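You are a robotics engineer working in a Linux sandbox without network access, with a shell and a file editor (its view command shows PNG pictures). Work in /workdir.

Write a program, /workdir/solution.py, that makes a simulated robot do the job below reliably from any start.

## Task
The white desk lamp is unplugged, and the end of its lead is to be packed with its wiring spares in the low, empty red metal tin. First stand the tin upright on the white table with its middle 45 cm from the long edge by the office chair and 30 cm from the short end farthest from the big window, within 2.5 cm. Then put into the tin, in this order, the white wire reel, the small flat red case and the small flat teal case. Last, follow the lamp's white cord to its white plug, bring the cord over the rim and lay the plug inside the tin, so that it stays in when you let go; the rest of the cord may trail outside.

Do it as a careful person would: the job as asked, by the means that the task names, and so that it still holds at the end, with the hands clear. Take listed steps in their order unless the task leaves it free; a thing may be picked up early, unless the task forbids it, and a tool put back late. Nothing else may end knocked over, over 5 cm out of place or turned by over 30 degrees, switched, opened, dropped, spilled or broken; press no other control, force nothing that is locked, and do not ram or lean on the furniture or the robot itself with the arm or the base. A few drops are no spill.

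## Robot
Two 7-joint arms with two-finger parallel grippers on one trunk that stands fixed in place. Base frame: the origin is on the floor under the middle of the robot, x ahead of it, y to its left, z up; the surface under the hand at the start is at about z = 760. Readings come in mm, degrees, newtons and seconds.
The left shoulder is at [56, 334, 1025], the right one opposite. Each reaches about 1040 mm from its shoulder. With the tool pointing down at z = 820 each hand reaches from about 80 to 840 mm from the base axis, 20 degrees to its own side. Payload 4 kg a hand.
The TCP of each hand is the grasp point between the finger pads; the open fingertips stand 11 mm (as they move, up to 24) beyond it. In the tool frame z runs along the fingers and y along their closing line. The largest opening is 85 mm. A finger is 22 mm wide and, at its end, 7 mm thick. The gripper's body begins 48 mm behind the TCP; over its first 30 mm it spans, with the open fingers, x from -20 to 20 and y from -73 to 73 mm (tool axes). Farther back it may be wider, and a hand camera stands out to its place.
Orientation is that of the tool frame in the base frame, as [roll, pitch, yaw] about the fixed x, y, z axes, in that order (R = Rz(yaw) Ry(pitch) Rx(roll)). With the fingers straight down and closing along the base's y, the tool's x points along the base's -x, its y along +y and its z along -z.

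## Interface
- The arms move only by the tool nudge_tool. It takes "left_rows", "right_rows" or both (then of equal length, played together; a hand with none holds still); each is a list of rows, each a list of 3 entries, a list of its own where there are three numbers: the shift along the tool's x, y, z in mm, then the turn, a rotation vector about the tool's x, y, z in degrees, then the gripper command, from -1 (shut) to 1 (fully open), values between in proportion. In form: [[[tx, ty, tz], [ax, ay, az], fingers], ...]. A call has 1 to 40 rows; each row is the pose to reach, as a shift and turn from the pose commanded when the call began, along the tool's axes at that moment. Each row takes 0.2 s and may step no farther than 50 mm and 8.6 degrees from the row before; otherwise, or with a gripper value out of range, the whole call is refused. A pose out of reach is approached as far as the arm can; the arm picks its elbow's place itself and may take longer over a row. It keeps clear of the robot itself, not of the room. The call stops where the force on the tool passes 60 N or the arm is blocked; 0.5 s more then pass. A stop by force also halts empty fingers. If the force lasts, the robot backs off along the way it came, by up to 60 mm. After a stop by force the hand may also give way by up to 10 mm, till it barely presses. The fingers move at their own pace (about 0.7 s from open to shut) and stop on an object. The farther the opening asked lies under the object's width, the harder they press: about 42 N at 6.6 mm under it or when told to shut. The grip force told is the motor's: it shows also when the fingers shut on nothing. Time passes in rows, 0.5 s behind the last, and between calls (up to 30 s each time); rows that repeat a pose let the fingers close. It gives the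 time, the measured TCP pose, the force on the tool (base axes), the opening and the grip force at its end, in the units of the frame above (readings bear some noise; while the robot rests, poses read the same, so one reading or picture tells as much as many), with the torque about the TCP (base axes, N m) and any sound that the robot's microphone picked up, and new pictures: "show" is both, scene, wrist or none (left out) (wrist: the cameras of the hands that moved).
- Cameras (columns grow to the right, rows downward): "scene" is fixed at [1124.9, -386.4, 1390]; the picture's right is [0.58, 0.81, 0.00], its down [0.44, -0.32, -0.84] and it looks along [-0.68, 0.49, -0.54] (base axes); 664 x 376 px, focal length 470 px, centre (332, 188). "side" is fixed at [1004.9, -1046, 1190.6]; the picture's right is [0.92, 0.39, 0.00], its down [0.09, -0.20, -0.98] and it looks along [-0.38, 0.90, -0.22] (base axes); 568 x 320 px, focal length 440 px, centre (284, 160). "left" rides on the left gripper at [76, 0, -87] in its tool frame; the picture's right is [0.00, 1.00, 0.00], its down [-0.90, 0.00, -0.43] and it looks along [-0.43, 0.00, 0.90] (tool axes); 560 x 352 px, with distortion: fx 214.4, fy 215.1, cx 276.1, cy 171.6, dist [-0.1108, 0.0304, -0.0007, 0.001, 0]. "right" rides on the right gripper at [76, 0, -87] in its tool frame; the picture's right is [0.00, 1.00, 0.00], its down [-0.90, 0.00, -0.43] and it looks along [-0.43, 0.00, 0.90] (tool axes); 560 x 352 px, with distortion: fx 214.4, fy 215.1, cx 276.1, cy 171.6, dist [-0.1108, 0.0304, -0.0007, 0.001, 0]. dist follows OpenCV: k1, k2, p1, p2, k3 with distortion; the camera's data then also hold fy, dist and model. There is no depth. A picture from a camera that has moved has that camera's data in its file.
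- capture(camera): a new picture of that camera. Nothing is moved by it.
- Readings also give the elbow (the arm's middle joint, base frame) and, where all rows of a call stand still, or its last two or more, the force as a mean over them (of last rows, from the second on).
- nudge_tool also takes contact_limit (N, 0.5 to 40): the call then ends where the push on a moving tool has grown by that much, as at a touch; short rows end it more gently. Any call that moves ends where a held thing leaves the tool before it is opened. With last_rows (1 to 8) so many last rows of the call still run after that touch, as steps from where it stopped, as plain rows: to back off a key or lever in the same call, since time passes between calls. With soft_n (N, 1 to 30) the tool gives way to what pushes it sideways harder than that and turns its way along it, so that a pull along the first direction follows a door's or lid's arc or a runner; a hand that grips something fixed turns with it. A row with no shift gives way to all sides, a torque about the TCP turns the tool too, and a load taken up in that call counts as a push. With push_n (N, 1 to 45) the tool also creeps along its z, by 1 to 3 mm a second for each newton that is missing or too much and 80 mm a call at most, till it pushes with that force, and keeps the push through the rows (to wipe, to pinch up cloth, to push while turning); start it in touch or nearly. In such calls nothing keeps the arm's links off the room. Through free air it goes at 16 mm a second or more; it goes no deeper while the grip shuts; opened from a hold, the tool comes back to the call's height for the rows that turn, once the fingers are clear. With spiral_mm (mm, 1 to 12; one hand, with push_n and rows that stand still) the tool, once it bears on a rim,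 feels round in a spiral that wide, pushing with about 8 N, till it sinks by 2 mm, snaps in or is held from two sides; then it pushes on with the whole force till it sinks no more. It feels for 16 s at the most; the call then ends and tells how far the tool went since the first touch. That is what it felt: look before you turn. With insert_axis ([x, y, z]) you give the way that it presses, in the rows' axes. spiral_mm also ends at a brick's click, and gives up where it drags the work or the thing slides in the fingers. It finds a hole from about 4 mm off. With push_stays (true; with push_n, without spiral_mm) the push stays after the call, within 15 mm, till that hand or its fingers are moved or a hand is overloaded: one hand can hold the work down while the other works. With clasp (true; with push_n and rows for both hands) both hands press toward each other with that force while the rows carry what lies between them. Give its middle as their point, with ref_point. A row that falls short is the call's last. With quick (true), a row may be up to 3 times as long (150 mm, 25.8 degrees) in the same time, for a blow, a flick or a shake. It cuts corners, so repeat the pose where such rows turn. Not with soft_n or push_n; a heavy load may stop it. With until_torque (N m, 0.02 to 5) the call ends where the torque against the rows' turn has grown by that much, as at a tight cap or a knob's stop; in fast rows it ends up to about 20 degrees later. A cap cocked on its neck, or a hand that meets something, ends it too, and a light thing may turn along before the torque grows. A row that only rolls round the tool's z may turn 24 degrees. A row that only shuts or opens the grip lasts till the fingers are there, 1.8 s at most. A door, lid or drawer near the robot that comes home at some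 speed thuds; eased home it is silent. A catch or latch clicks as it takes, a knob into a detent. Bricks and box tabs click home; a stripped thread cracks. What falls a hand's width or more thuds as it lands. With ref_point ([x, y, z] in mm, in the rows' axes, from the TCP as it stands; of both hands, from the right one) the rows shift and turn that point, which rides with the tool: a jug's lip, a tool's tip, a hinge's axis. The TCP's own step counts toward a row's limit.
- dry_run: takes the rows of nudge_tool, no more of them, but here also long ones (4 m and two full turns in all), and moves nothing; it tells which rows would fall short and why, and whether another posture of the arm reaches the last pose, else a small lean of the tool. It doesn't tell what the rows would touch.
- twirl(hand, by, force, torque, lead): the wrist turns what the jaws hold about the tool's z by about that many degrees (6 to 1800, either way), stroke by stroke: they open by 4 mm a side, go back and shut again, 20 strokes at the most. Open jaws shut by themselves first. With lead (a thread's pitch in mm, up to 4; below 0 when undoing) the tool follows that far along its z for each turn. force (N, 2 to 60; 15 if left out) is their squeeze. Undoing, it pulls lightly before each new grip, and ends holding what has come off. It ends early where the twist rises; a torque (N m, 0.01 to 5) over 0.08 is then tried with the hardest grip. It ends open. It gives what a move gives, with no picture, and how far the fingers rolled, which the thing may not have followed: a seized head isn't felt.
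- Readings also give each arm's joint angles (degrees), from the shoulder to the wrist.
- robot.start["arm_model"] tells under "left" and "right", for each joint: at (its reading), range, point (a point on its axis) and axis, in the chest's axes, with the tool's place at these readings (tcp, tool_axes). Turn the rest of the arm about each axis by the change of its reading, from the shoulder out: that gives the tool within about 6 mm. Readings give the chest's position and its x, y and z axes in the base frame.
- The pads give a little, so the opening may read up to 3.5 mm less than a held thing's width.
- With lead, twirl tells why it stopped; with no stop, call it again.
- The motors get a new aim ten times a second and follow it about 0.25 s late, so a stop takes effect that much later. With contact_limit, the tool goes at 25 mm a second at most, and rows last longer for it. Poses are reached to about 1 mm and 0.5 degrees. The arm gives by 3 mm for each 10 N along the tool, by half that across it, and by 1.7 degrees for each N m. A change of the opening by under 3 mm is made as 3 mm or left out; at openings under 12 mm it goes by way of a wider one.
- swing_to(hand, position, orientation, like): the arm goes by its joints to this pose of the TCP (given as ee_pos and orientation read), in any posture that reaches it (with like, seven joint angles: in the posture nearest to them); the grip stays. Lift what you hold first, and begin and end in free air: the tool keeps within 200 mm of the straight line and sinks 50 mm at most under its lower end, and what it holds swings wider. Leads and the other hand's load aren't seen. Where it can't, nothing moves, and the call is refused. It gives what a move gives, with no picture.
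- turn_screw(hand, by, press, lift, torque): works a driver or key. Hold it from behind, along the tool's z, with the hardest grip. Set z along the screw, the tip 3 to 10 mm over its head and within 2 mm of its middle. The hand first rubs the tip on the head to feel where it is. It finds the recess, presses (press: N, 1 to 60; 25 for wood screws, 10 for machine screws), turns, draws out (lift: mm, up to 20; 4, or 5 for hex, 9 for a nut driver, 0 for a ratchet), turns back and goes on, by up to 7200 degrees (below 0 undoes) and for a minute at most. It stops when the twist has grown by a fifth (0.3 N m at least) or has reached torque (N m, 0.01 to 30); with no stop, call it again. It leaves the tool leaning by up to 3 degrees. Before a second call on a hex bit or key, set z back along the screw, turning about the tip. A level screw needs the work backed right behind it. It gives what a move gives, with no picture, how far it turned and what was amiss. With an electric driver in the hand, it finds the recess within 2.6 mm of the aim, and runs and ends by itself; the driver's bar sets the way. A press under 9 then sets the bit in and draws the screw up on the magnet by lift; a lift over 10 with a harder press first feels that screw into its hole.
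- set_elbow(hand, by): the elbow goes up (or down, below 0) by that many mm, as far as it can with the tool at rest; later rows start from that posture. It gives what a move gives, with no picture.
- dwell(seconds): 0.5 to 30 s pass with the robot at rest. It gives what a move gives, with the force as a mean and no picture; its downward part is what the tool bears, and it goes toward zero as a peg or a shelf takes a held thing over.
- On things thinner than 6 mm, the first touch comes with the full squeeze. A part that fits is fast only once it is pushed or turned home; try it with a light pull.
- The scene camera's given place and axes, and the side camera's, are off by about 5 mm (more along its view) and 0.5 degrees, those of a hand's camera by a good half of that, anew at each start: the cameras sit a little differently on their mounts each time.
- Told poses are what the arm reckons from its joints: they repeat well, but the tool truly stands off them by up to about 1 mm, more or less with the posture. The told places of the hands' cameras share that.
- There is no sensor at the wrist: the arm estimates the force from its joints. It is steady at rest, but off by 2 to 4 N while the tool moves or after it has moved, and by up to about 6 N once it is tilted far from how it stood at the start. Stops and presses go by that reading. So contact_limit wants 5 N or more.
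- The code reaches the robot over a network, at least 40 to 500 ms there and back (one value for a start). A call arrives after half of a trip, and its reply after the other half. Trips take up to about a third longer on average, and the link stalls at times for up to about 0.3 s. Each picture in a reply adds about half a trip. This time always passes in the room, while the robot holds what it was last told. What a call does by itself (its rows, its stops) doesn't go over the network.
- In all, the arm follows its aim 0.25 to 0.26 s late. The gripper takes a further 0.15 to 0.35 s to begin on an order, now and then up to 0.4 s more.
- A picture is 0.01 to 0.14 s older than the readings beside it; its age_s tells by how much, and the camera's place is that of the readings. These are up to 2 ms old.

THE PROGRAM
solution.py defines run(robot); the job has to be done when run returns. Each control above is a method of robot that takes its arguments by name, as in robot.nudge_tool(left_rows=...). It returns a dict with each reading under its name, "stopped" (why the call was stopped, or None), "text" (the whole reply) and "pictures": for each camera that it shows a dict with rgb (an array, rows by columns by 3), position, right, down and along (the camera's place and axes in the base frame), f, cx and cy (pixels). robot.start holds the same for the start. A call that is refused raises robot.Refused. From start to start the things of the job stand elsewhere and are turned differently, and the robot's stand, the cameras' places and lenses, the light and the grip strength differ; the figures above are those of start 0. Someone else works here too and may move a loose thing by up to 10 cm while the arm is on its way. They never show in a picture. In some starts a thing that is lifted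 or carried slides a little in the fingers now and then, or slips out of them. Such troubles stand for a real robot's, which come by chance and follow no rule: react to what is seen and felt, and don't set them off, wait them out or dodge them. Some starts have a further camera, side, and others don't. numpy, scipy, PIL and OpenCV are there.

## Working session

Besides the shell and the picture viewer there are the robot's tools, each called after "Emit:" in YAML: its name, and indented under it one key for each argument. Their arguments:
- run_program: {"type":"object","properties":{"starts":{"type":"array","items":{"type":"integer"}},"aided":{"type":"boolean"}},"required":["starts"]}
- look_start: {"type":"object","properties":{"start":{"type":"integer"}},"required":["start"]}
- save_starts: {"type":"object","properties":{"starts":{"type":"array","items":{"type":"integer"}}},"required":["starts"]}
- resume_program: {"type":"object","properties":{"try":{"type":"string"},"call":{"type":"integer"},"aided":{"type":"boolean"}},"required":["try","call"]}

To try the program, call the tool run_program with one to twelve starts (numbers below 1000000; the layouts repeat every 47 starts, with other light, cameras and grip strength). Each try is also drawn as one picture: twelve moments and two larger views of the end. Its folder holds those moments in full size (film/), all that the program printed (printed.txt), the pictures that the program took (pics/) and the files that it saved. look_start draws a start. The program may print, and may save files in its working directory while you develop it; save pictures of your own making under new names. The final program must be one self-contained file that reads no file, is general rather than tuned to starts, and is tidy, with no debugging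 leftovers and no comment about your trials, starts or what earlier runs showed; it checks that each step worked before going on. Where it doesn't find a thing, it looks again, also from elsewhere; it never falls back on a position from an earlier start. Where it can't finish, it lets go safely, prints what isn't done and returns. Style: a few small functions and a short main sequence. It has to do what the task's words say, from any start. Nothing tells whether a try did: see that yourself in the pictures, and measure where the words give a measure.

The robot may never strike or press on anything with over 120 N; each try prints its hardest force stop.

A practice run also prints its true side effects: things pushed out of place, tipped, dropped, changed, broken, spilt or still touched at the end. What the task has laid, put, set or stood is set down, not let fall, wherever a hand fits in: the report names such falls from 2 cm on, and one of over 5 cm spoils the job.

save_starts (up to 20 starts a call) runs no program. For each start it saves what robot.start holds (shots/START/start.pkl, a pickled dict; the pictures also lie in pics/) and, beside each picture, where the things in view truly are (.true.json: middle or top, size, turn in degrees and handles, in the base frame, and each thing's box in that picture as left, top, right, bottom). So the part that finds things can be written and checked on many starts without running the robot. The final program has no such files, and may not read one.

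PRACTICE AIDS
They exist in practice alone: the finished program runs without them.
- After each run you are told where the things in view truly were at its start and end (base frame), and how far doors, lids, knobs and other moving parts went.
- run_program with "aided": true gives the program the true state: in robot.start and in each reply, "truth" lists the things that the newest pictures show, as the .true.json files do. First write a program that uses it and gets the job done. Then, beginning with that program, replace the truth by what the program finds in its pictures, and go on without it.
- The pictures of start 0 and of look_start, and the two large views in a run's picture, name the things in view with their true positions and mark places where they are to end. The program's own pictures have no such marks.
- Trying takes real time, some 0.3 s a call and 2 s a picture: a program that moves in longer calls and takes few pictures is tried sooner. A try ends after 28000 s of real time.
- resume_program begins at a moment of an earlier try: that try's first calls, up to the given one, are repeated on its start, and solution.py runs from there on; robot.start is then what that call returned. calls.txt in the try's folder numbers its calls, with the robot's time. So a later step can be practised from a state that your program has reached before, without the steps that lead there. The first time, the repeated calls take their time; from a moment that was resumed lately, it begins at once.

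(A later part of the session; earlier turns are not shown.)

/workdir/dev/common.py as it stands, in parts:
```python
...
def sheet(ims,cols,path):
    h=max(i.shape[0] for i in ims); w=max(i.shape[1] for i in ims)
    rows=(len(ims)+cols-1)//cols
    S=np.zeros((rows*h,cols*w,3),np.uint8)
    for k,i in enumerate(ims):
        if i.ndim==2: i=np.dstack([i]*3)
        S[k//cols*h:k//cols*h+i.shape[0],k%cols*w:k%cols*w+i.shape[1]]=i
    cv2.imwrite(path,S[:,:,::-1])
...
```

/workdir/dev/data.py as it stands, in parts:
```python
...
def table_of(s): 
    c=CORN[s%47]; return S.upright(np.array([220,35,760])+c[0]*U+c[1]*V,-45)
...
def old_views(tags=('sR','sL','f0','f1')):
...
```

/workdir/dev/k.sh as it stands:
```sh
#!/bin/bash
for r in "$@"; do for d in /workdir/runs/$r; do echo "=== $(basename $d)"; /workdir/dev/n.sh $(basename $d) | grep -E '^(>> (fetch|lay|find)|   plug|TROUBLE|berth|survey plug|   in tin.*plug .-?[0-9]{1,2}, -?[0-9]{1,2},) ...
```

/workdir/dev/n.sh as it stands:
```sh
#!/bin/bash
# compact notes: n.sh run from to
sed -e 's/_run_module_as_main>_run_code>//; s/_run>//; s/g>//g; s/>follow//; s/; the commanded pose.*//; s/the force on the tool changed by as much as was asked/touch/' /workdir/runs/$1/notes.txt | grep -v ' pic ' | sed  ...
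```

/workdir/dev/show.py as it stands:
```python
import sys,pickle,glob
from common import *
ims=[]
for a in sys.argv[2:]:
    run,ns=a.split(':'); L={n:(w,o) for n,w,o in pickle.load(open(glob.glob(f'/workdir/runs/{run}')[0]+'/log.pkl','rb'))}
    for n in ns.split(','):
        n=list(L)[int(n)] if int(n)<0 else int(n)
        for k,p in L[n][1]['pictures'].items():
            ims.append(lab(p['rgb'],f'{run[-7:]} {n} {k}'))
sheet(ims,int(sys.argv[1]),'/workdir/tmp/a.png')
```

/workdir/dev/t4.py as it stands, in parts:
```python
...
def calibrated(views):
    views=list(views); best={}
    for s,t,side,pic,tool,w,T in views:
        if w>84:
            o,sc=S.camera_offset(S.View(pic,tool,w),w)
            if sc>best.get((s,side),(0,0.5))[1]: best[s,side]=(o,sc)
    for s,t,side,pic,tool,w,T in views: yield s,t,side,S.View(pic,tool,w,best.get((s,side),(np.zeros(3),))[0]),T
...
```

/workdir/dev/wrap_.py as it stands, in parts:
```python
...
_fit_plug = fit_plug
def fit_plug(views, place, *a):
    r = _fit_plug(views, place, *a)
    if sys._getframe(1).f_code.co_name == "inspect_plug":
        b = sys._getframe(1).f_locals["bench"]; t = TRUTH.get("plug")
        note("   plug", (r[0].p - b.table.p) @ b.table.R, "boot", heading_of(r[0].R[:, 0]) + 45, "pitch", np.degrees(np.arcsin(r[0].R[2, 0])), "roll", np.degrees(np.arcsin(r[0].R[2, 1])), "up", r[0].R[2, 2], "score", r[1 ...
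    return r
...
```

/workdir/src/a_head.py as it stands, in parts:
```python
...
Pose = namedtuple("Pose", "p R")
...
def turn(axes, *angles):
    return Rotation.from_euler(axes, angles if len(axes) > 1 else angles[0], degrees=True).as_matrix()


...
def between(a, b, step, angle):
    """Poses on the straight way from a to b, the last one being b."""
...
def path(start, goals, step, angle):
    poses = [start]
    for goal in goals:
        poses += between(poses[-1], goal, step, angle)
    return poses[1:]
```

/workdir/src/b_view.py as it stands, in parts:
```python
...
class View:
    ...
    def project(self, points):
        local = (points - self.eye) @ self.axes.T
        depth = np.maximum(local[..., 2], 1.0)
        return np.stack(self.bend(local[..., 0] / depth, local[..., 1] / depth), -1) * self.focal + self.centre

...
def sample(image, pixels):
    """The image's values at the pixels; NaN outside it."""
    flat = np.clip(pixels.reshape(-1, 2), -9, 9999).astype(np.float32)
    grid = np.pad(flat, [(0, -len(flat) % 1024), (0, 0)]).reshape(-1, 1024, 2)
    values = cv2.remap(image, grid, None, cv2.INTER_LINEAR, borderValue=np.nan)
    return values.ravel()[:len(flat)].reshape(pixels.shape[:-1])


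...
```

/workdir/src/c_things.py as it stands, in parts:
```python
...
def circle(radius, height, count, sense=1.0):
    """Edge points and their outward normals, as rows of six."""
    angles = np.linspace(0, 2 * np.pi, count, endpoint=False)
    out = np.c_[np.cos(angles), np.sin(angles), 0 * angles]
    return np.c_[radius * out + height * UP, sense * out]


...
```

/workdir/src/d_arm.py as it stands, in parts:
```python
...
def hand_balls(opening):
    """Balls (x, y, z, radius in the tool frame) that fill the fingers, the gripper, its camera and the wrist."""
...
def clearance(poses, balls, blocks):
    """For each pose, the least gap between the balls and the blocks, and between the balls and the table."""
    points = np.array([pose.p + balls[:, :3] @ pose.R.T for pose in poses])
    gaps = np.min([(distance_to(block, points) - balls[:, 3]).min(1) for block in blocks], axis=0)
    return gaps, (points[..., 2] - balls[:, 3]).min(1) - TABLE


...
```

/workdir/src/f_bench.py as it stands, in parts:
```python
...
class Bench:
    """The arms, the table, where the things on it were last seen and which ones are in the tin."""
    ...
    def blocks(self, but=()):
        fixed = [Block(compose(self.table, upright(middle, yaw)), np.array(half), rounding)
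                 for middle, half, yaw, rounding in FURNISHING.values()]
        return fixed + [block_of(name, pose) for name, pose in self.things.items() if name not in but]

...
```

```bash
cd /workdir; sed -i 's/def fit_plug(views, place, \*a):/def fit_plug(views, place, *a, **k):/; s/r = _fit_plug(views, place, \*a)/r = _fit_plug(views, place, *a, **k)/' dev/wrap_.py; dev/k.sh '008_*'; dev/n.sh 008_start8 | grep -v fit | tail -48 | cut -c1-190
```

```text
=== 008_start0
survey plug [394.8 492.2  31.1] 146.2
   plug [395.1 493.2  29.6] boot 129.8 pitch -19.5 roll -0.0 up 0.9 score 173.8 err [0.6 0.1 0.7] -1.2 tilt 21
>> fetch_plug
TROUBLE the teal case left the fingers
>> lay_plug
   plug [173.2 634.2  26. ] boot 73.1 pitch -16.8 roll -47.3 up 0.6 score 183.3 err [ 2.6  0.7 -0.8] -0.8 tilt 53
berth yaw 92.9 dip 19.8 lean -8.0 strain 6.0
   in tin: reel [14, -2, 14] t0 red case [13, -1, 31] t0 teal case [16, -1, 45] t0 plug [-19, 2, 56] t17 tin-goal [4.9 0. ] tilt 0
=== 008_start1
survey plug [273.5 869.9  27.3] 176.5
>> fetch_near teal case
>> lay_plug
   plug [273.4 866.9  28.5] boot 152.0 pitch -24.4 roll -1.7 up 0.9 score 252.4 err [-3.  -0.4 -0.2] -7.2 tilt 44
>> fetch_plug
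TROUBLE the grip on the plug is 0 mm wide
>> lay_plug
   plug [271.2 890.1  20.8] boot 138.1 pitch 3.0 roll -75.4 up 0.2 score 261.1 err [1.8 0.8 0.4] -10.6 tilt 70
>> fetch_plug
TROUBLE the plug isn't as it was last seen
>> lay_plug
   plug [283.4 902.7  28.7] boot 130.1 pitch -12.0 roll -1.0 up 1.0 score 205.9 err [-15.9  -1.5   1.4] -7.7 tilt 90
>> fetch_plug
TROUBLE the grip on the plug is 4 mm wide
>> lay_plug
   plug [395.  857.5  26.5] boot 154.6 pitch 66.1 roll 7.5 up 0.4 score 146.9 err [ 20.  -71.8   4.9] 51.9 tilt 90
>> fetch_plug
TROUBLE the hand can't get at the plug
=== 008_start2
survey plug [191.  884.6  30.6] 228.5
>> fetch_near teal case
>> lay_plug
   plug [184.8 880.8  32.7] boot -0.2 pitch 10.1 roll 0.3 up 1.0 score 261.3 err [ 4.1 -1.7  2.3] -5.2 tilt 2
>> fetch_plug
   plug [165.2 712.5  32.2] boot 27.6 pitch 5.4 roll -2.5 up 1.0 score 230.1 err [ 2.4 -0.9  1.8] -3.6 tilt 2
berth yaw 92.9 dip 19.8 lean -8.0 strain 31.9
=== 008_start4
survey plug [191.2 876.5  30.6] 239.8
>> fetch_near teal case
>> lay_plug
   plug [189.6 876.7  31.1] boot 3.7 pitch 9.4 roll -0.1 up 1.0 score 263.6 err [ 3.3 -0.6  0.7] -4.3 tilt 2
>> fetch_plug
   plug [195.  652.3  31. ] boot 49.8 pitch 5.7 roll 0.0 up 1.0 score 215.9 err [1.7 0.5 0.6] -1.2 tilt 2
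berth yaw 92.9 dip 19.8 lean -8.0 strain 27.9
   in tin: reel [14, 0, 14] t0 red case [14, 0, 31] t0 teal case [16, 0, 45] t0 plug [-19, 8, 55] t18 tin-goal [1.3 2.1] tilt 0
=== 008_start5
survey plug [ 81.7 587.3  19.3] 133.0
>> fetch_near red case
>> fetch_near teal case
>> lay_plug
   plug [ 79.2 580.3  31.2] boot 59.3 pitch 7.8 roll 0.6 up 1.0 score 201.4 err [3.7 0.3 0.8] -1.7 tilt 7
berth yaw 95.7 dip 19.2 lean -16.0 strain 20.2
   in tin: reel [11, 0, 14] t0 red case [13, 0, 31] t0 teal case [16, 0, 45] t0 plug [-22, -2, 54] t2 tin-goal [-1.7 -1.4] tilt 0
=== 008_start6
survey plug [304.  568.5  31.5] 208.4
   plug [305.  567.6  30.9] boot 79.1 pitch 3.3 roll 0.1 up 1.0 score 191.6 err [ 1.9 -0.   0.5] 0.1 tilt 1
>> fetch_plug
>> fetch_near reel
TROUBLE the reel isn't as it was last seen
TROUBLE the reel isn't as it was last seen
>> fetch_near teal case
>> lay_plug
   plug [198.9 626.4  30. ] boot 44.1 pitch 2.7 roll -1.2 up 1.0 score 205.9 err [ 0.5 -1.  -0.5] 0.1 tilt 2
berth yaw -0.0 dip 25.0 lean 0.0 strain 60.7
   in tin: reel [15, 0, 14] t0 red case [13, 1, 31] t0 teal case [15, 4, 45] t0 plug [-13, 2, 55] t2 tin-goal [-3.8  5. ] tilt 0
=== 008_start7
survey plug [203.4 797.1  32. ] 249.7
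TROUBLE the tin left the fingers
   plug [200.4 797.2  32.6] boot 178.7 pitch -8.1 roll -0.8 up 1.0 score 225.7 err [-0.  -0.   2.2] -1.2 tilt 10
>> fetch_plug
   plug [223.  657.1  24.7] boot -122.0 pitch 41.5 roll -0.4 up 0.7 score 150.5 err [0.6 0.5 0.6] -0.3 tilt 41
>> fetch_plug
>> fetch_near reel
TROUBLE the reel isn't as it was last seen
TROUBLE the tin isn't as it was last seen
   plug [157.8 570.4  22.1] boot 192.9 pitch 47.4 roll -1.7 up 0.7 score 137.1 err [-76.2  -8.3  -0.3] -34.0 tilt 45
>> fetch_plug
TROUBLE the fingers met something at the plug
TROUBLE the red case is not to be seen
TROUBLE the red case is not to be seen
TROUBLE the red case is not to be seen
=== 008_start8
survey plug [183.7 881.7  28.3] 218.3
>> fetch_near reel
TROUBLE the reel isn't as it was last seen
>> fetch_near teal case
>> lay_plug
   plug [185.3 883.7  30.6] boot -28.3 pitch 7.8 roll 1.9 up 1.0 score 201.3 err [ 1.5 -0.6  0.2] -5.0 tilt 7
>> fetch_plug
TROUBLE the hand can't get at the plug
>> lay_plug
   plug [185.5 883.5  32. ] boot -29.5 pitch 8.3 roll 1.7 up 1.0 score 211.7 err [ 1.5 -1.   1.6] -6.3 tilt 7
>> fetch_plug
TROUBLE the hand can't get at the plug
>> lay_plug
   plug [185.9 885.   29.7] boot -23.1 pitch 3.9 roll -0.0 up 1.0 score 201.3 err [ 2.5  0.3 -0.7] -0.1 tilt 7
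>> fetch_plug
   plug [211.1 674.5  22.6] boot 36.0 pitch 40.6 roll 0.1 up 0.8 score 219.6 err [ 0.3 -0.6 -0.6] 0.1 tilt 45
berth yaw -0.0 dip 25.0 lean 0.0 strain 58.3
TROUBLE the grip on the plug is 5 mm wide
>> lay_plug
   plug [235.3 657.1  27.4] boot 114.9 pitch 51.1 roll -38.9 up -0.0 score 218.4 err [-0.1 -0.3  0.4] -0.1 tilt 90
berth yaw 108.2 dip 47.4 lean -16.0 strain 24.5
   in tin: reel [14, 1, 14] t0 red case [15, 0, 31] t0 teal case [17, 1, 45] t0 plug [-16, -4, 53] t102 tin-goal [ 0.7 -1.7] tilt 0
166 lay_plutake>travel>move l t 293.4 [864.8, 300.1, 860.8] [-179.9, -30.7, -8.9] F [-0.4, 1.7, 0.2] w 85.1 0.1 [8, 59, 20, 55, 148, -40, -154] 1241  
confirm_plug 1.8 [ 0.7 -0.3  0. ]
168 work>lay_plutake>grip l t 295.1 [864.8, 300.1, 861.1] [-179.8, -30.8, -9.0] F [-0.3, 1.6, 0.2] w 60.5 0.1 [8, 59, 20, 55, 148, -40, -154] 1241  
169 work>lay_plutake>move l t 296.1 [876.4, 297.8, 840.4] [179.8, -30.4, -8.7] F [-0.8, 0.7, -0.5] w 60.5 0.1 [9, 62, 24, 51, 143, -42, -153] 1217  
170 work>lay_plutake>feel l t 298.6 [897.9, 295.2, 805.6] [-179.8, -30.6, -8.8] F [-0.7, 1.1, -0.4] w 60.5 0.2 [9, 68, 25, 44, 142, -42, -154] 1177  
confirm_plug 1.0 [ 4.1 -1.1  0. ]
172 work>lay_plutake>grip l t 301.1 [898.6, 294.0, 805.1] [-179.8, -30.5, -8.8] F [1.0, 1.8, -1.9] w 4.8 43.1 [9, 69, 25, 44, 142, -43, -155] 1175  
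173 work>lay_plutake>grip l t 303.0 [898.6, 293.9, 805.2] [-179.7, -30.5, -8.8] F [1.3, 1.6, -1.7] w 60.5 0.0 [9, 69, 25, 44, 142, -43, -155] 1175  
TROUBLE the grip on the plug is 5 mm wide
174 work>recover>move l t 304.4 [871.1, 298.0, 852.6] [-179.8, -30.6, -8.8] F [1.4, 1.3, 0.6] w 60.5 0.1 [10, 61, 26, 53, 142, -42, -152] 1226  
>> lay_plug
175 fresh_pluinspect_plulook_at>travel>move l t 306.1 [857.3, 295.0, 883.1] [-179.8, -37.7, -2.8] F [1.8, 1.7, -1.9] w 85.1 0.1 [14, 54, 24, 67, 140, -28, -153] 1271  
177 fresh_pluinspect_plulook_at>travel>move l t 310.0 [849.7, 229.8, 850.4] [179.9, -65.5, 25.0] F [0.7, 3.3, -1.1] w 85.1 0.1 [42, 68, 38, 78, 87, 20, -142] 1181  
178 fresh_pluinspect_plulook_at>travel>move l t 310.8 [850.1, 228.6, 823.8] [-179.8, -65.5, 24.9] F [1.5, 2.2, -0.4] w 85.1 0.0 [42, 71, 38, 77, 88, 20, -146] 1159  
180 fresh_pluinspect_plulook_at>travel>move l t 312.3 [849.6, 229.8, 848.3] [-179.7, -65.4, 24.9] F [2.2, 3.1, -2.0] w 85.1 0.0 [41, 68, 38, 78, 86, 20, -141] 1181  
181 fresh_pluinspect_plulook_at>travel>move l t 316.9 [837.7, 268.1, 849.7] [179.7, -73.3, -4.3] F [0.3, 3.5, -1.9] w 85.1 0.2 [40, 80, 63, 99, 8, -55, -67] 1092  
182 lay_pludirect_plan>fresh_pluinspect_plulook_at>travel>raise_elbow l t 320.0 [838.1, 267.9, 849.9] [179.6, -73.4, -4.5] F [0.2, 2.6, -3.1] w 85.1 0.1 [10, 61, 10, 98, 2, -52, -10] 1228  
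183 fresh_pluinspect_plulook_at>travel>move l t 321.0 [838.0, 267.2, 812.4] [179.6, -73.5, -4.5] F [-0.2, 3.2, -2.5] w 85.1 0.1 [10, 66, 9, 96, 1, -55, -9] 1196  
   plug [235.3 657.1  27.4] boot 114.9 pitch 51.1 roll -38.9 up -0.0 score 218.4 err [-0.1 -0.3  0.4] -0.1 tilt 90
>> plan_move plug
   plan ('left', np.int64(60), 2.5, [284.0, 441.0, 60.0])
berth yaw 108.2 dip 47.4 lean -16.0 strain 24.5
185 lay_plutake>travel>move l t 323.4 [837.7, 267.1, 899.2] [179.7, -73.3, -4.6] F [1.6, 3.8, -2.1] w 85.1 0.0 [10, 55, 9, 99, 3, -47, -9] 1268  
186 lay_plutake>travel>move l t 326.2 [872.6, 312.1, 851.2] [143.6, -30.3, 7.7] F [0.9, 2.4, -0.9] w 85.1 0.0 [-29, 80, -68, 43, 32, 49, 7] 1101  
187 work>lay_plutake>travel>raise_elbow l t 329.5 [872.3, 312.2, 851.1] [143.7, -30.3, 7.7] F [0.9, 3.6, -1.0] w 85.1 0.0 [-18, 69, -17, 45, -33, 49, 35] 1180  
confirm_plug 1.8 [1.1 1.6 0. ]
189 work>lay_plutake>grip l t 331.4 [872.5, 312.6, 851.1] [143.7, -30.4, 7.7] F [0.6, 3.9, -1.0] w 60.5 0.1 [-18, 69, -17, 45, -33, 49, 35] 1180  
190 work>lay_plutake>move l t 333.1 [883.6, 299.8, 833.8] [143.3, -30.0, 7.9] F [0.1, 1.9, -1.8] w 60.5 0.0 [-16, 72, -16, 41, -32, 49, 34] 1159  
191 work>lay_plutake>feel l t 336.3 [904.3, 276.9, 806.6] [143.4, -30.0, 7.9] F [0.0, 2.2, -0.9] w 60.5 0.0 [-13, 77, -15, 33, -32, 50, 31] 1121  
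confirm_plug 1.6 [1.5 3.4 0. ]
193 work>lay_plutake>grip l t 338.6 [903.4, 277.5, 805.8] [144.0, -30.2, 7.4] F [0.5, 2.2, -1.9] w 37.6 41.8 [-13, 77, -15, 33, -32, 50, 32] 1122  
194 work>lay_plutake>move l t 340.1 [903.9, 277.3, 836.0] [144.0, -30.2, 7.4] F [-0.8, 1.7, -0.9] w 37.6 41.9 [-13, 74, -15, 33, -31, 52, 29] 1139  
195 work>lay_plutravel>move l t 341.4 [903.2, 277.1, 899.1] [143.9, -30.1, 7.4] F [0.9, 0.4, -1.4] w 37.6 42.3 [-12, 70, -14, 30, -30, 57, 24] 1167  
196 work>lay_plutravel>move l t 345.0 [792.5, 80.0, 901.0] [164.2, 0.1, 62.9] F [2.5, 3.1, -2.2] w 37.6 42.0 [22, 64, 21, 30, -23, 73, -74] 1210  
197 work>lay_plutravel>move l t 345.8 [790.8, 78.7, 894.1] [163.6, 0.3, 62.9] F [2.2, 1.3, -0.5] w 37.6 42.5 [23, 63, 20, 33, -23, 70, -74] 1215  
199 work>lay_plumove l t 347.1 [790.0, 83.5, 884.3] [164.2, 0.1, 62.9] F [1.2, 0.9, -1.5] w 37.6 42.4 [23, 63, 20, 34, -23, 70, -73] 1213  
200 work>lay_plufeel l t 349.6 [790.4, 82.3, 855.5] [164.0, -0.4, 62.8] F [-0.2, 0.8, 2.1] w 37.6 43.2 [23, 64, 20, 37, -23, 65, -72] 1207 stopped in row 9 (left hand): touch
short 24.4
202 work>lay_plumove l t 351.4 [790.1, 81.6, 857.5] [164.1, -0.4, 62.8] F [-0.3, 1.8, 0.4] w 37.6 42.0 [23, 64, 20, 37, -23, 65, -73] 1207  
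203 work>lay_plulet_go>grip l t 352.9 [790.1, 82.1, 857.1] [164.0, -0.4, 62.8] F [0.3, 2.0, 0.1] w 49.9 0.1 [23, 64, 20, 37, -23, 65, -73] 1207  
204 work>lay_plulet_go>move l t 355.0 [775.7, 89.4, 910.3] [164.0, -0.4, 62.9] F [0.7, 1.7, 1.0] w 49.9 0.0 [24, 59, 20, 39, -22, 69, -73] 1241  
>> check_tin
205 check_tin>look_at>travel>move l t 358.4 [770.5, 87.7, 901.8] [179.7, -35.5, -19.3] F [0.5, 1.7, -1.2] w 84.8 0.0 [18, 46, 0, 75, -2, 23, 2] 1317  
   in tin: reel [14, 1, 14] t0 red case [15, 0, 31] t0 teal case [17, 1, 45] t0 plug [-16, -4, 53] t102 tin-goal [ 0.7 -1.7] tilt 0
207 lay_pluplug_in_tin>look_at>travel>move l t 360.8 [753.3, 56.6, 871.9] [-179.6, -55.4, 10.5] F [1.0, 1.4, -1.8] w 84.8 0.2 [65, 64, 55, 86, -18, 8, -43] 1203  
208 work>lay_pluplug_in_tin>look_at>travel>raise_elbow l t 365.8 [753.3, 57.1, 872.0] [-179.6, -55.4, 10.5] F [1.4, 2.4, -2.7] w 84.8 0.2 [41, 53, 9, 85, 88, 32, -124] 1278  
210 lay_pluplug_in_tin>look_at>travel>move l t 369.1 [773.8, 118.6, 872.8] [-179.8, -55.7, -49.1] F [1.1, 1.4, -2.7] w 84.8 0.0 [-24, 65, -52, 84, 177, -7, -116] 1204  
211 work>lay_pluplug_in_tin>look_at>travel>raise_elbow l t 372.8 [774.8, 118.6, 872.8] [-179.7, -55.7, -49.2] F [0.8, 2.0, -0.8] w 84.8 0.1 [-9, 55, -19, 84, 97, -26, -55] 1270  
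```

View /workdir/runs/008_start8/film.png

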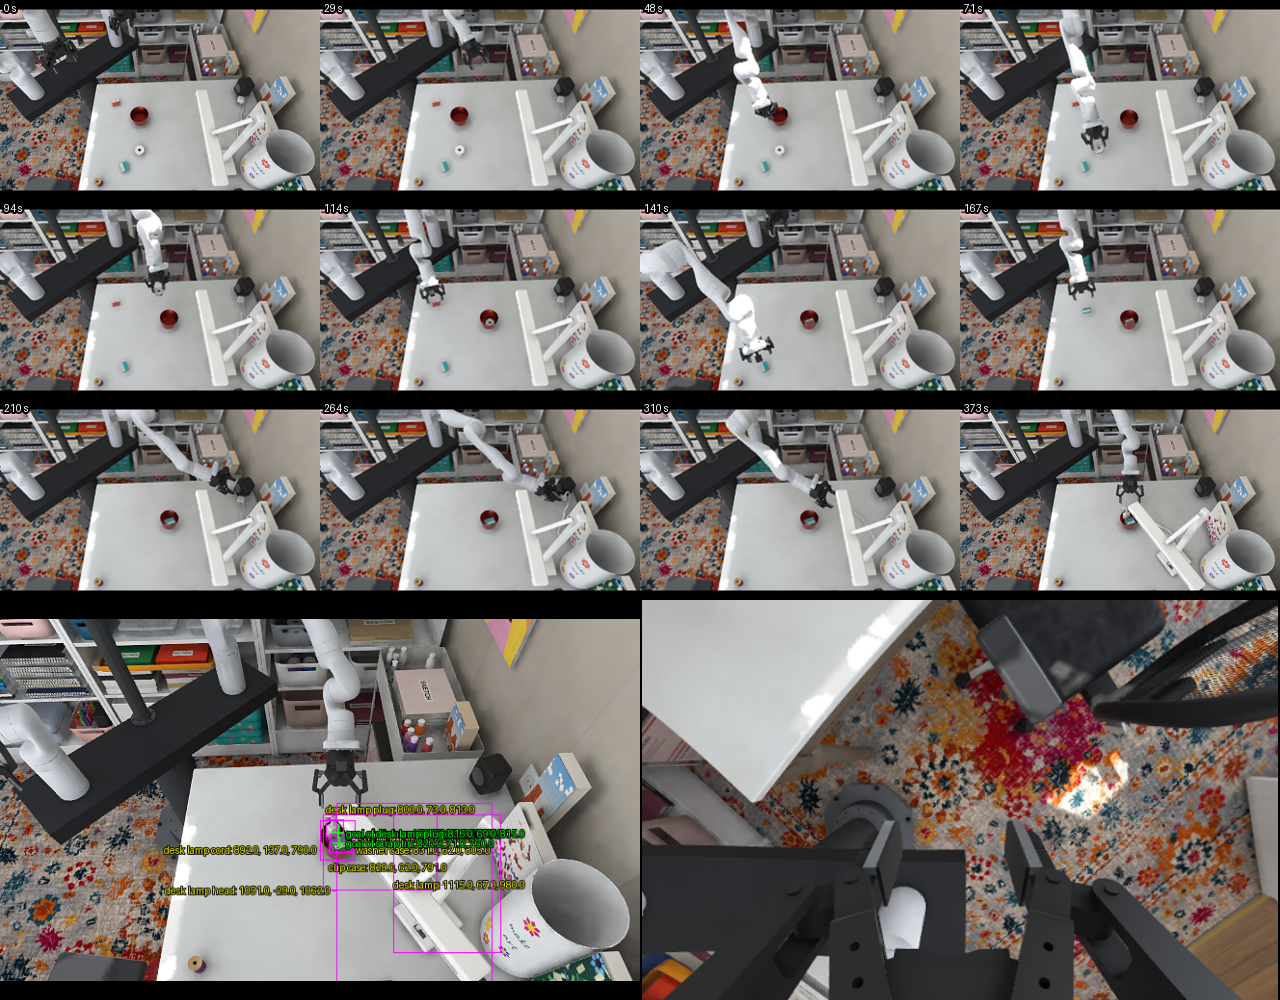

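```bash
cd /workdir/dev; cat > clr.py <<'E'
from pd import *
import re
def poses(run):
    out=[]
    for l in open(f'/workdir/runs/{run}/notes.txt'):
        m=re.match(r'(\d+) (\S+) ([lr]) t (\S+) \[(.*?)\] \[(.*?)\] F \[(.*?)\] w (\S+)',l)
        if m and m[3]=='l': out.append((int(m[1]),m[2][-40:],S.Pose(np.array(eval(m[5])),S.turn('xyz',*eval(m[6]))),float(m[8])))
    return out
for run in sys.argv[1:]:
  for d in sorted(glob.glob('/workdir/runs/'+run)):
    run=os.path.basename(d); s=int(run.split('start')[1]); P=poses(run)
    b=S.Bench.__new__(S.Bench); b.table=table_of(s); b.things={}
    for (n0,w0,a,_),(n,w,c,op) in zip(P,P[1:]):
        pp=S.between(a,c,8,3)
        for name,bl in zip(S.FURNISHING,b.blocks()):
            g,_=S.clearance(pp,S.hand_balls(op),[bl])
            if g.min()<12 and name not in('speaker',): print(run,n,w,name,round(g.min()),g.argmin(),len(g))
E
python clr.py '008_*'; python show.py 3 008_start8:184,188,192,198,201,206
```

```text
008_start1 147 lay_plug>g>fetch_plug>take>feel>follow canvas 7 5 6
008_start1 150 g>lay_plug>g>fetch_plug>take>grip canvas 7 0 1
008_start7 37 g>fetch_plug>take>travel>move>follow cart 3 6 7
008_start7 39 g>stand_tin>g>fetch_plug>take>grip cart 3 0 1
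008_start7 40 stand_tin>g>fetch_plug>take>move>follow cart 9 0 3
```

View /workdir/tmp/a.png

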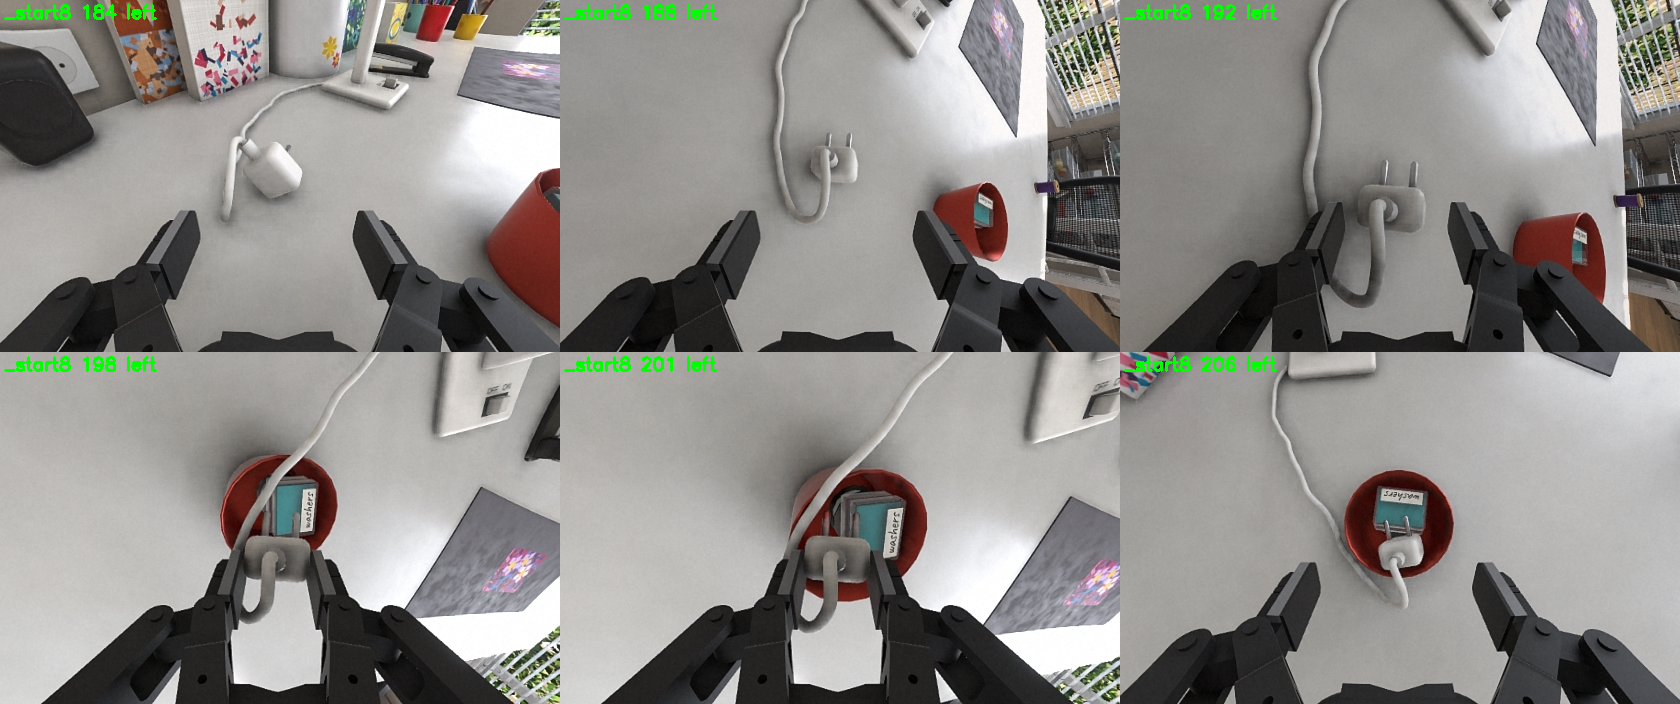

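```bash
cd /workdir/dev; cat > t21.py <<'E'
from pd import *
ims=[]
G=defaultdict(dict)
for s,t,side,v,T in calibrated(old_views(('f0','f1'))): G[s][t]=v
for s in sorted(G):
    tb=table_of(s); u,w=np.meshgrid(np.arange(20,620,1.5),np.arange(960,300,-1.5))
    P=tb.p+np.stack([u,w,0*u+3],-1)@tb.R.T; out=np.zeros(u.shape+(3,),np.uint8)
    v=G[s]['f0'] if 'f0' in G[s] else None
    for t in ('f0','f1')[::-1 if 1 else 1]:
        v=G[s][t]; m=v.project(P).astype(np.float32); im=cv2.remap(v.picture['rgb'],m,None,cv2.INTER_CUBIC)
        ok=np.isfinite(S.sample(v.maps['grey'],m))&(out.sum(2)==0); out[ok]=im[ok]
    out=np.clip((out.astype(float)-70)*1.8,0,255).astype(np.uint8)
    for x in range(100,620,100):
        for y in range(400,960,100): cv2.circle(out,(int((x-20)/1.5),int((960-y)/1.5)),1,(255,0,0),-1)
    cv2.circle(out,(int(280/1.5),int(510/1.5)),33,(0,0,255),1)
    ims.append(lab(out,s))
sheet(ims,5,'../tmp/a.png')
E
python t21.py
```

```text
(no output)
```

View /workdir/tmp/a.png

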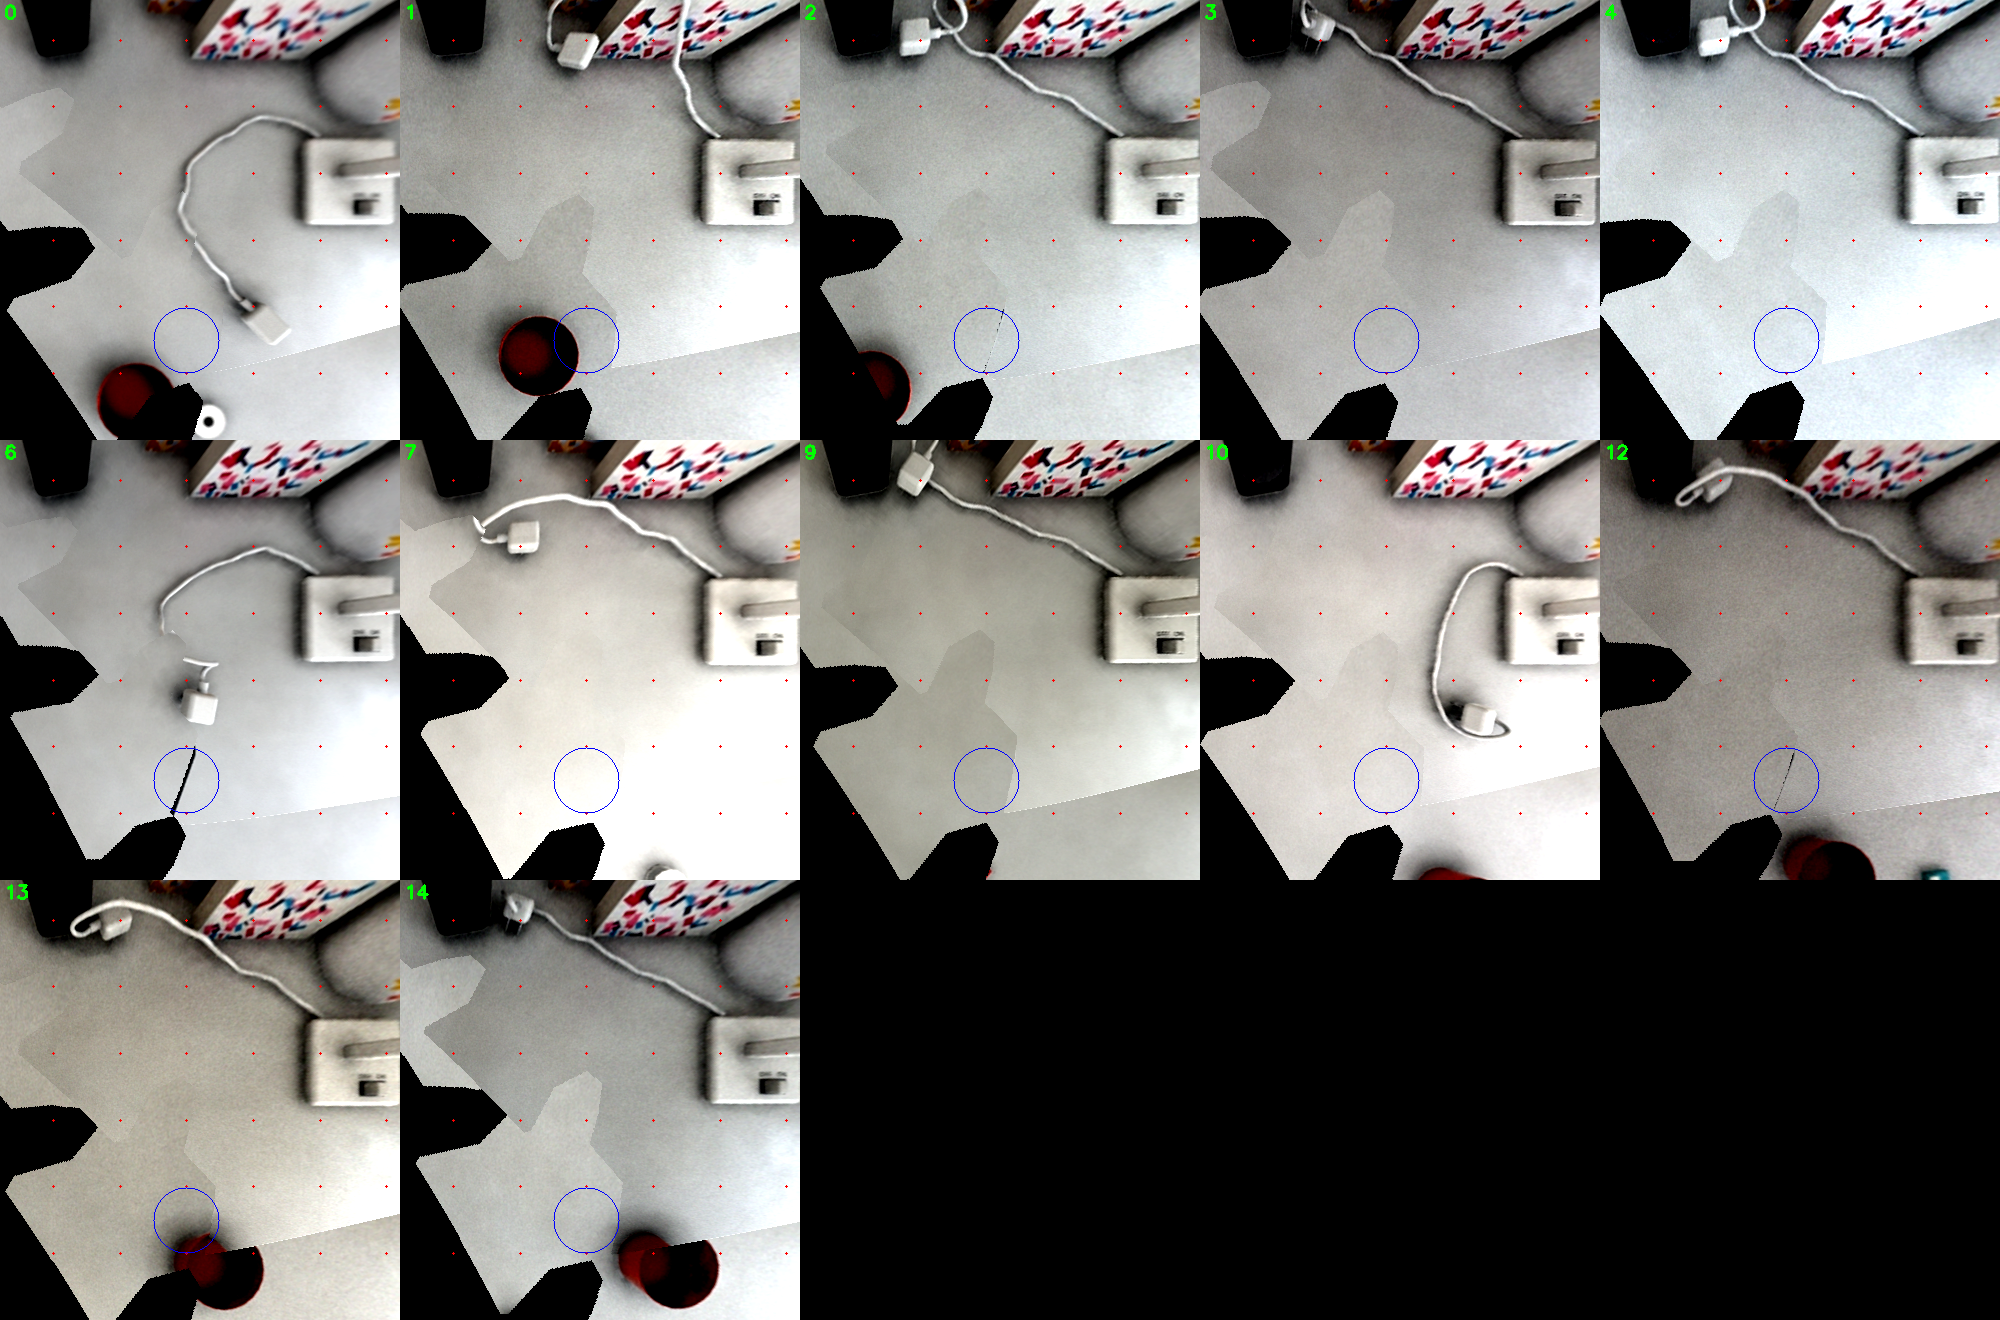

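```bash
cd /workdir/dev; ./n.sh 008_start2 | grep -v fit | tail -22 | cut -c1-190; python show.py 4 008_start2:-7,-5,-4,-3 008_start4:-7,-5,-4,-3 008_start0:-7,-5,-4,-3 008_start5:-7,-5,-4,-3 008_start6:-7,-5,-4,-3; for s in 0 4 5 6; do ./n.sh 008_start$s | grep -B1 short | tail -2; done
```

```text
confirm_plug 1.6 [-0.9 -3.   0. ]
129 work>lay_plutake>grip l t 210.5 [834.0, 354.4, 818.1] [177.4, -15.5, -17.3] F [-3.0, 0.1, 3.4] w 36.0 39.1 [3, 71, 36, 33, 135, -71, -144] 1161  
130 work>lay_plutake>move l t 212.0 [833.9, 354.0, 847.9] [177.4, -15.5, -17.3] F [-3.8, -2.7, -2.4] w 36.0 39.6 [2, 69, 34, 30, 138, -74, -146] 1172  
131 work>lay_plutravel>move l t 212.9 [834.1, 354.3, 849.7] [177.4, -15.5, -17.3] F [-2.8, -0.2, -2.4] w 36.0 39.2 [2, 69, 34, 30, 138, -74, -147] 1173  
132 work>lay_plutravel>move l t 215.4 [781.6, 221.6, 872.4] [177.2, -22.7, 19.8] F [-0.2, -1.0, -0.1] w 36.0 38.3 [41, 75, 90, 63, 99, -74, -175] 1127  
133 work>lay_plutravel>raise_elbow l t 216.3 [781.6, 221.9, 872.7] [177.2, -22.7, 19.8] F [-0.2, -0.9, -0.1] w 36.0 39.2 [41, 75, 90, 63, 99, -74, -175] 1127  
134 work>lay_plutravel>move l t 217.2 [780.3, 220.4, 873.2] [177.2, -23.3, 20.2] F [-0.9, -1.2, -2.5] w 36.0 39.2 [41, 80, 99, 64, 91, -80, -175] 1093  
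135 work>lay_plutravel>raise_elbow l t 218.3 [780.5, 219.0, 873.6] [177.3, -23.4, 20.2] F [-0.8, -0.7, -1.5] w 36.0 38.8 [42, 78, 95, 64, 95, -77, -176] 1110  
137 work>lay_plumove l t 219.3 [780.5, 219.4, 873.3] [177.2, -23.3, 20.2] F [-0.9, -0.7, -1.6] w 36.0 38.3 [42, 78, 95, 64, 95, -77, -176] 1110  
138 work>lay_plufeel l t 220.1 [780.5, 219.3, 872.9] [177.2, -23.3, 20.2] F [-0.1, -0.9, -1.8] w 36.0 38.3 [42, 79, 98, 64, 92, -79, -176] 1099  
short 167.4
140 work>lay_plumove l t 221.2 [780.8, 219.4, 874.9] [177.2, -23.3, 20.2] F [1.3, -1.7, -1.5] w 36.0 38.9 [42, 79, 98, 64, 92, -79, -176] 1100  
141 work>lay_plulet_go>grip l t 222.6 [780.2, 219.6, 874.8] [177.2, -23.4, 20.3] F [-1.3, -0.7, 0.2] w 47.9 0.1 [42, 79, 98, 64, 92, -79, -175] 1100  
142 work>lay_plulet_go>move l t 224.4 [758.8, 213.9, 925.2] [177.2, -23.4, 20.2] F [-2.5, -0.5, 0.4] w 47.9 0.1 [44, 75, 101, 66, 95, -83, -175] 1130  
>> check_tin
143 check_tin>look_at>travel>move l t 226.3 [702.4, 90.4, 902.6] [180.0, -35.5, -20.8] F [-2.0, 1.8, -0.9] w 85.0 0.0 [60, 75, 97, 92, 76, -76, -123] 1127  
144 lay_pluplug_in_tin>check_tin>look_at>travel>raise_elbow l t 231.0 [702.9, 90.2, 902.4] [179.7, -35.5, -20.6] F [-2.9, 0.0, -0.1] w 85.0 0.1 [23, 39, 4, 91, 168, -16, -170] 1353  
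   in tin: reel [12, 0, 14] t0 red case [14, 0, 31] t0 teal case [16, 0, 45] t0 plug [18, 149, 21] t3 tin-goal [-1.4  0.8] tilt 0
146 lay_pluplug_in_tin>look_at>travel>move l t 233.4 [682.6, 59.5, 872.6] [-179.8, -55.5, 8.9] F [-3.1, -0.7, -0.3] w 85.0 0.0 [73, 60, 56, 100, 116, 0, -176] 1228  
147 work>lay_pluplug_in_tin>look_at>travel>raise_elbow l t 234.3 [682.5, 59.5, 872.2] [-179.7, -55.5, 8.8] F [-2.4, -1.8, 0.1] w 85.0 0.0 [73, 60, 56, 100, 116, 0, -176] 1228  
149 lay_pluplug_in_tin>look_at>travel>move l t 238.6 [707.7, 121.3, 871.6] [180.0, -55.2, -51.0] F [-3.2, -2.3, 1.6] w 85.0 0.0 [-30, 63, -55, 97, 176, -1, -114] 1221  
150 work>lay_pluplug_in_tin>look_at>travel>raise_elbow l t 243.6 [707.5, 120.3, 871.8] [180.0, -55.2, -51.1] F [-1.2, -2.3, 0.6] w 85.0 0.1 [-4, 48, -8, 98, 82, -35, -41] 1306  
139 work>lay_plufeel l t 219.5 [723.5, 145.1, 847.9] [170.8, -29.9, 71.3] F [2.7, -0.3, -0.2] w 37.6 41.3 [42, 62, 33, 56, 2, 61, -96] 1223 stopped in row 9 (left hand): touch
short 19.6
142 work>lay_plufeel l t 251.5 [721.8, 147.9, 848.0] [170.9, -29.7, 71.3] F [1.9, 0.0, 1.5] w 36.0 43.3 [40, 60, 28, 56, 7, 61, -98] 1231 stopped in row 10 (left hand): touch
short 19.7
135 work>lay_plufeel l t 248.0 [785.6, 73.1, 850.8] [163.1, -19.3, 68.5] F [-0.7, 0.4, 1.9] w 36.0 35.8 [42, 69, 52, 42, -32, 63, -80] 1171 stopped in row 9 (left hand): touch
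short 21.3
170 work>lay_plufeel l t 317.5 [751.9, 61.5, 835.0] [-179.7, -35.1, -30.2] F [-0.7, -0.1, 4.2] w 36.1 42.8 [14, 51, -8, 79, -4, 16, 17] 1289 stopped in row 11 (left hand): touch
short 7.7
```

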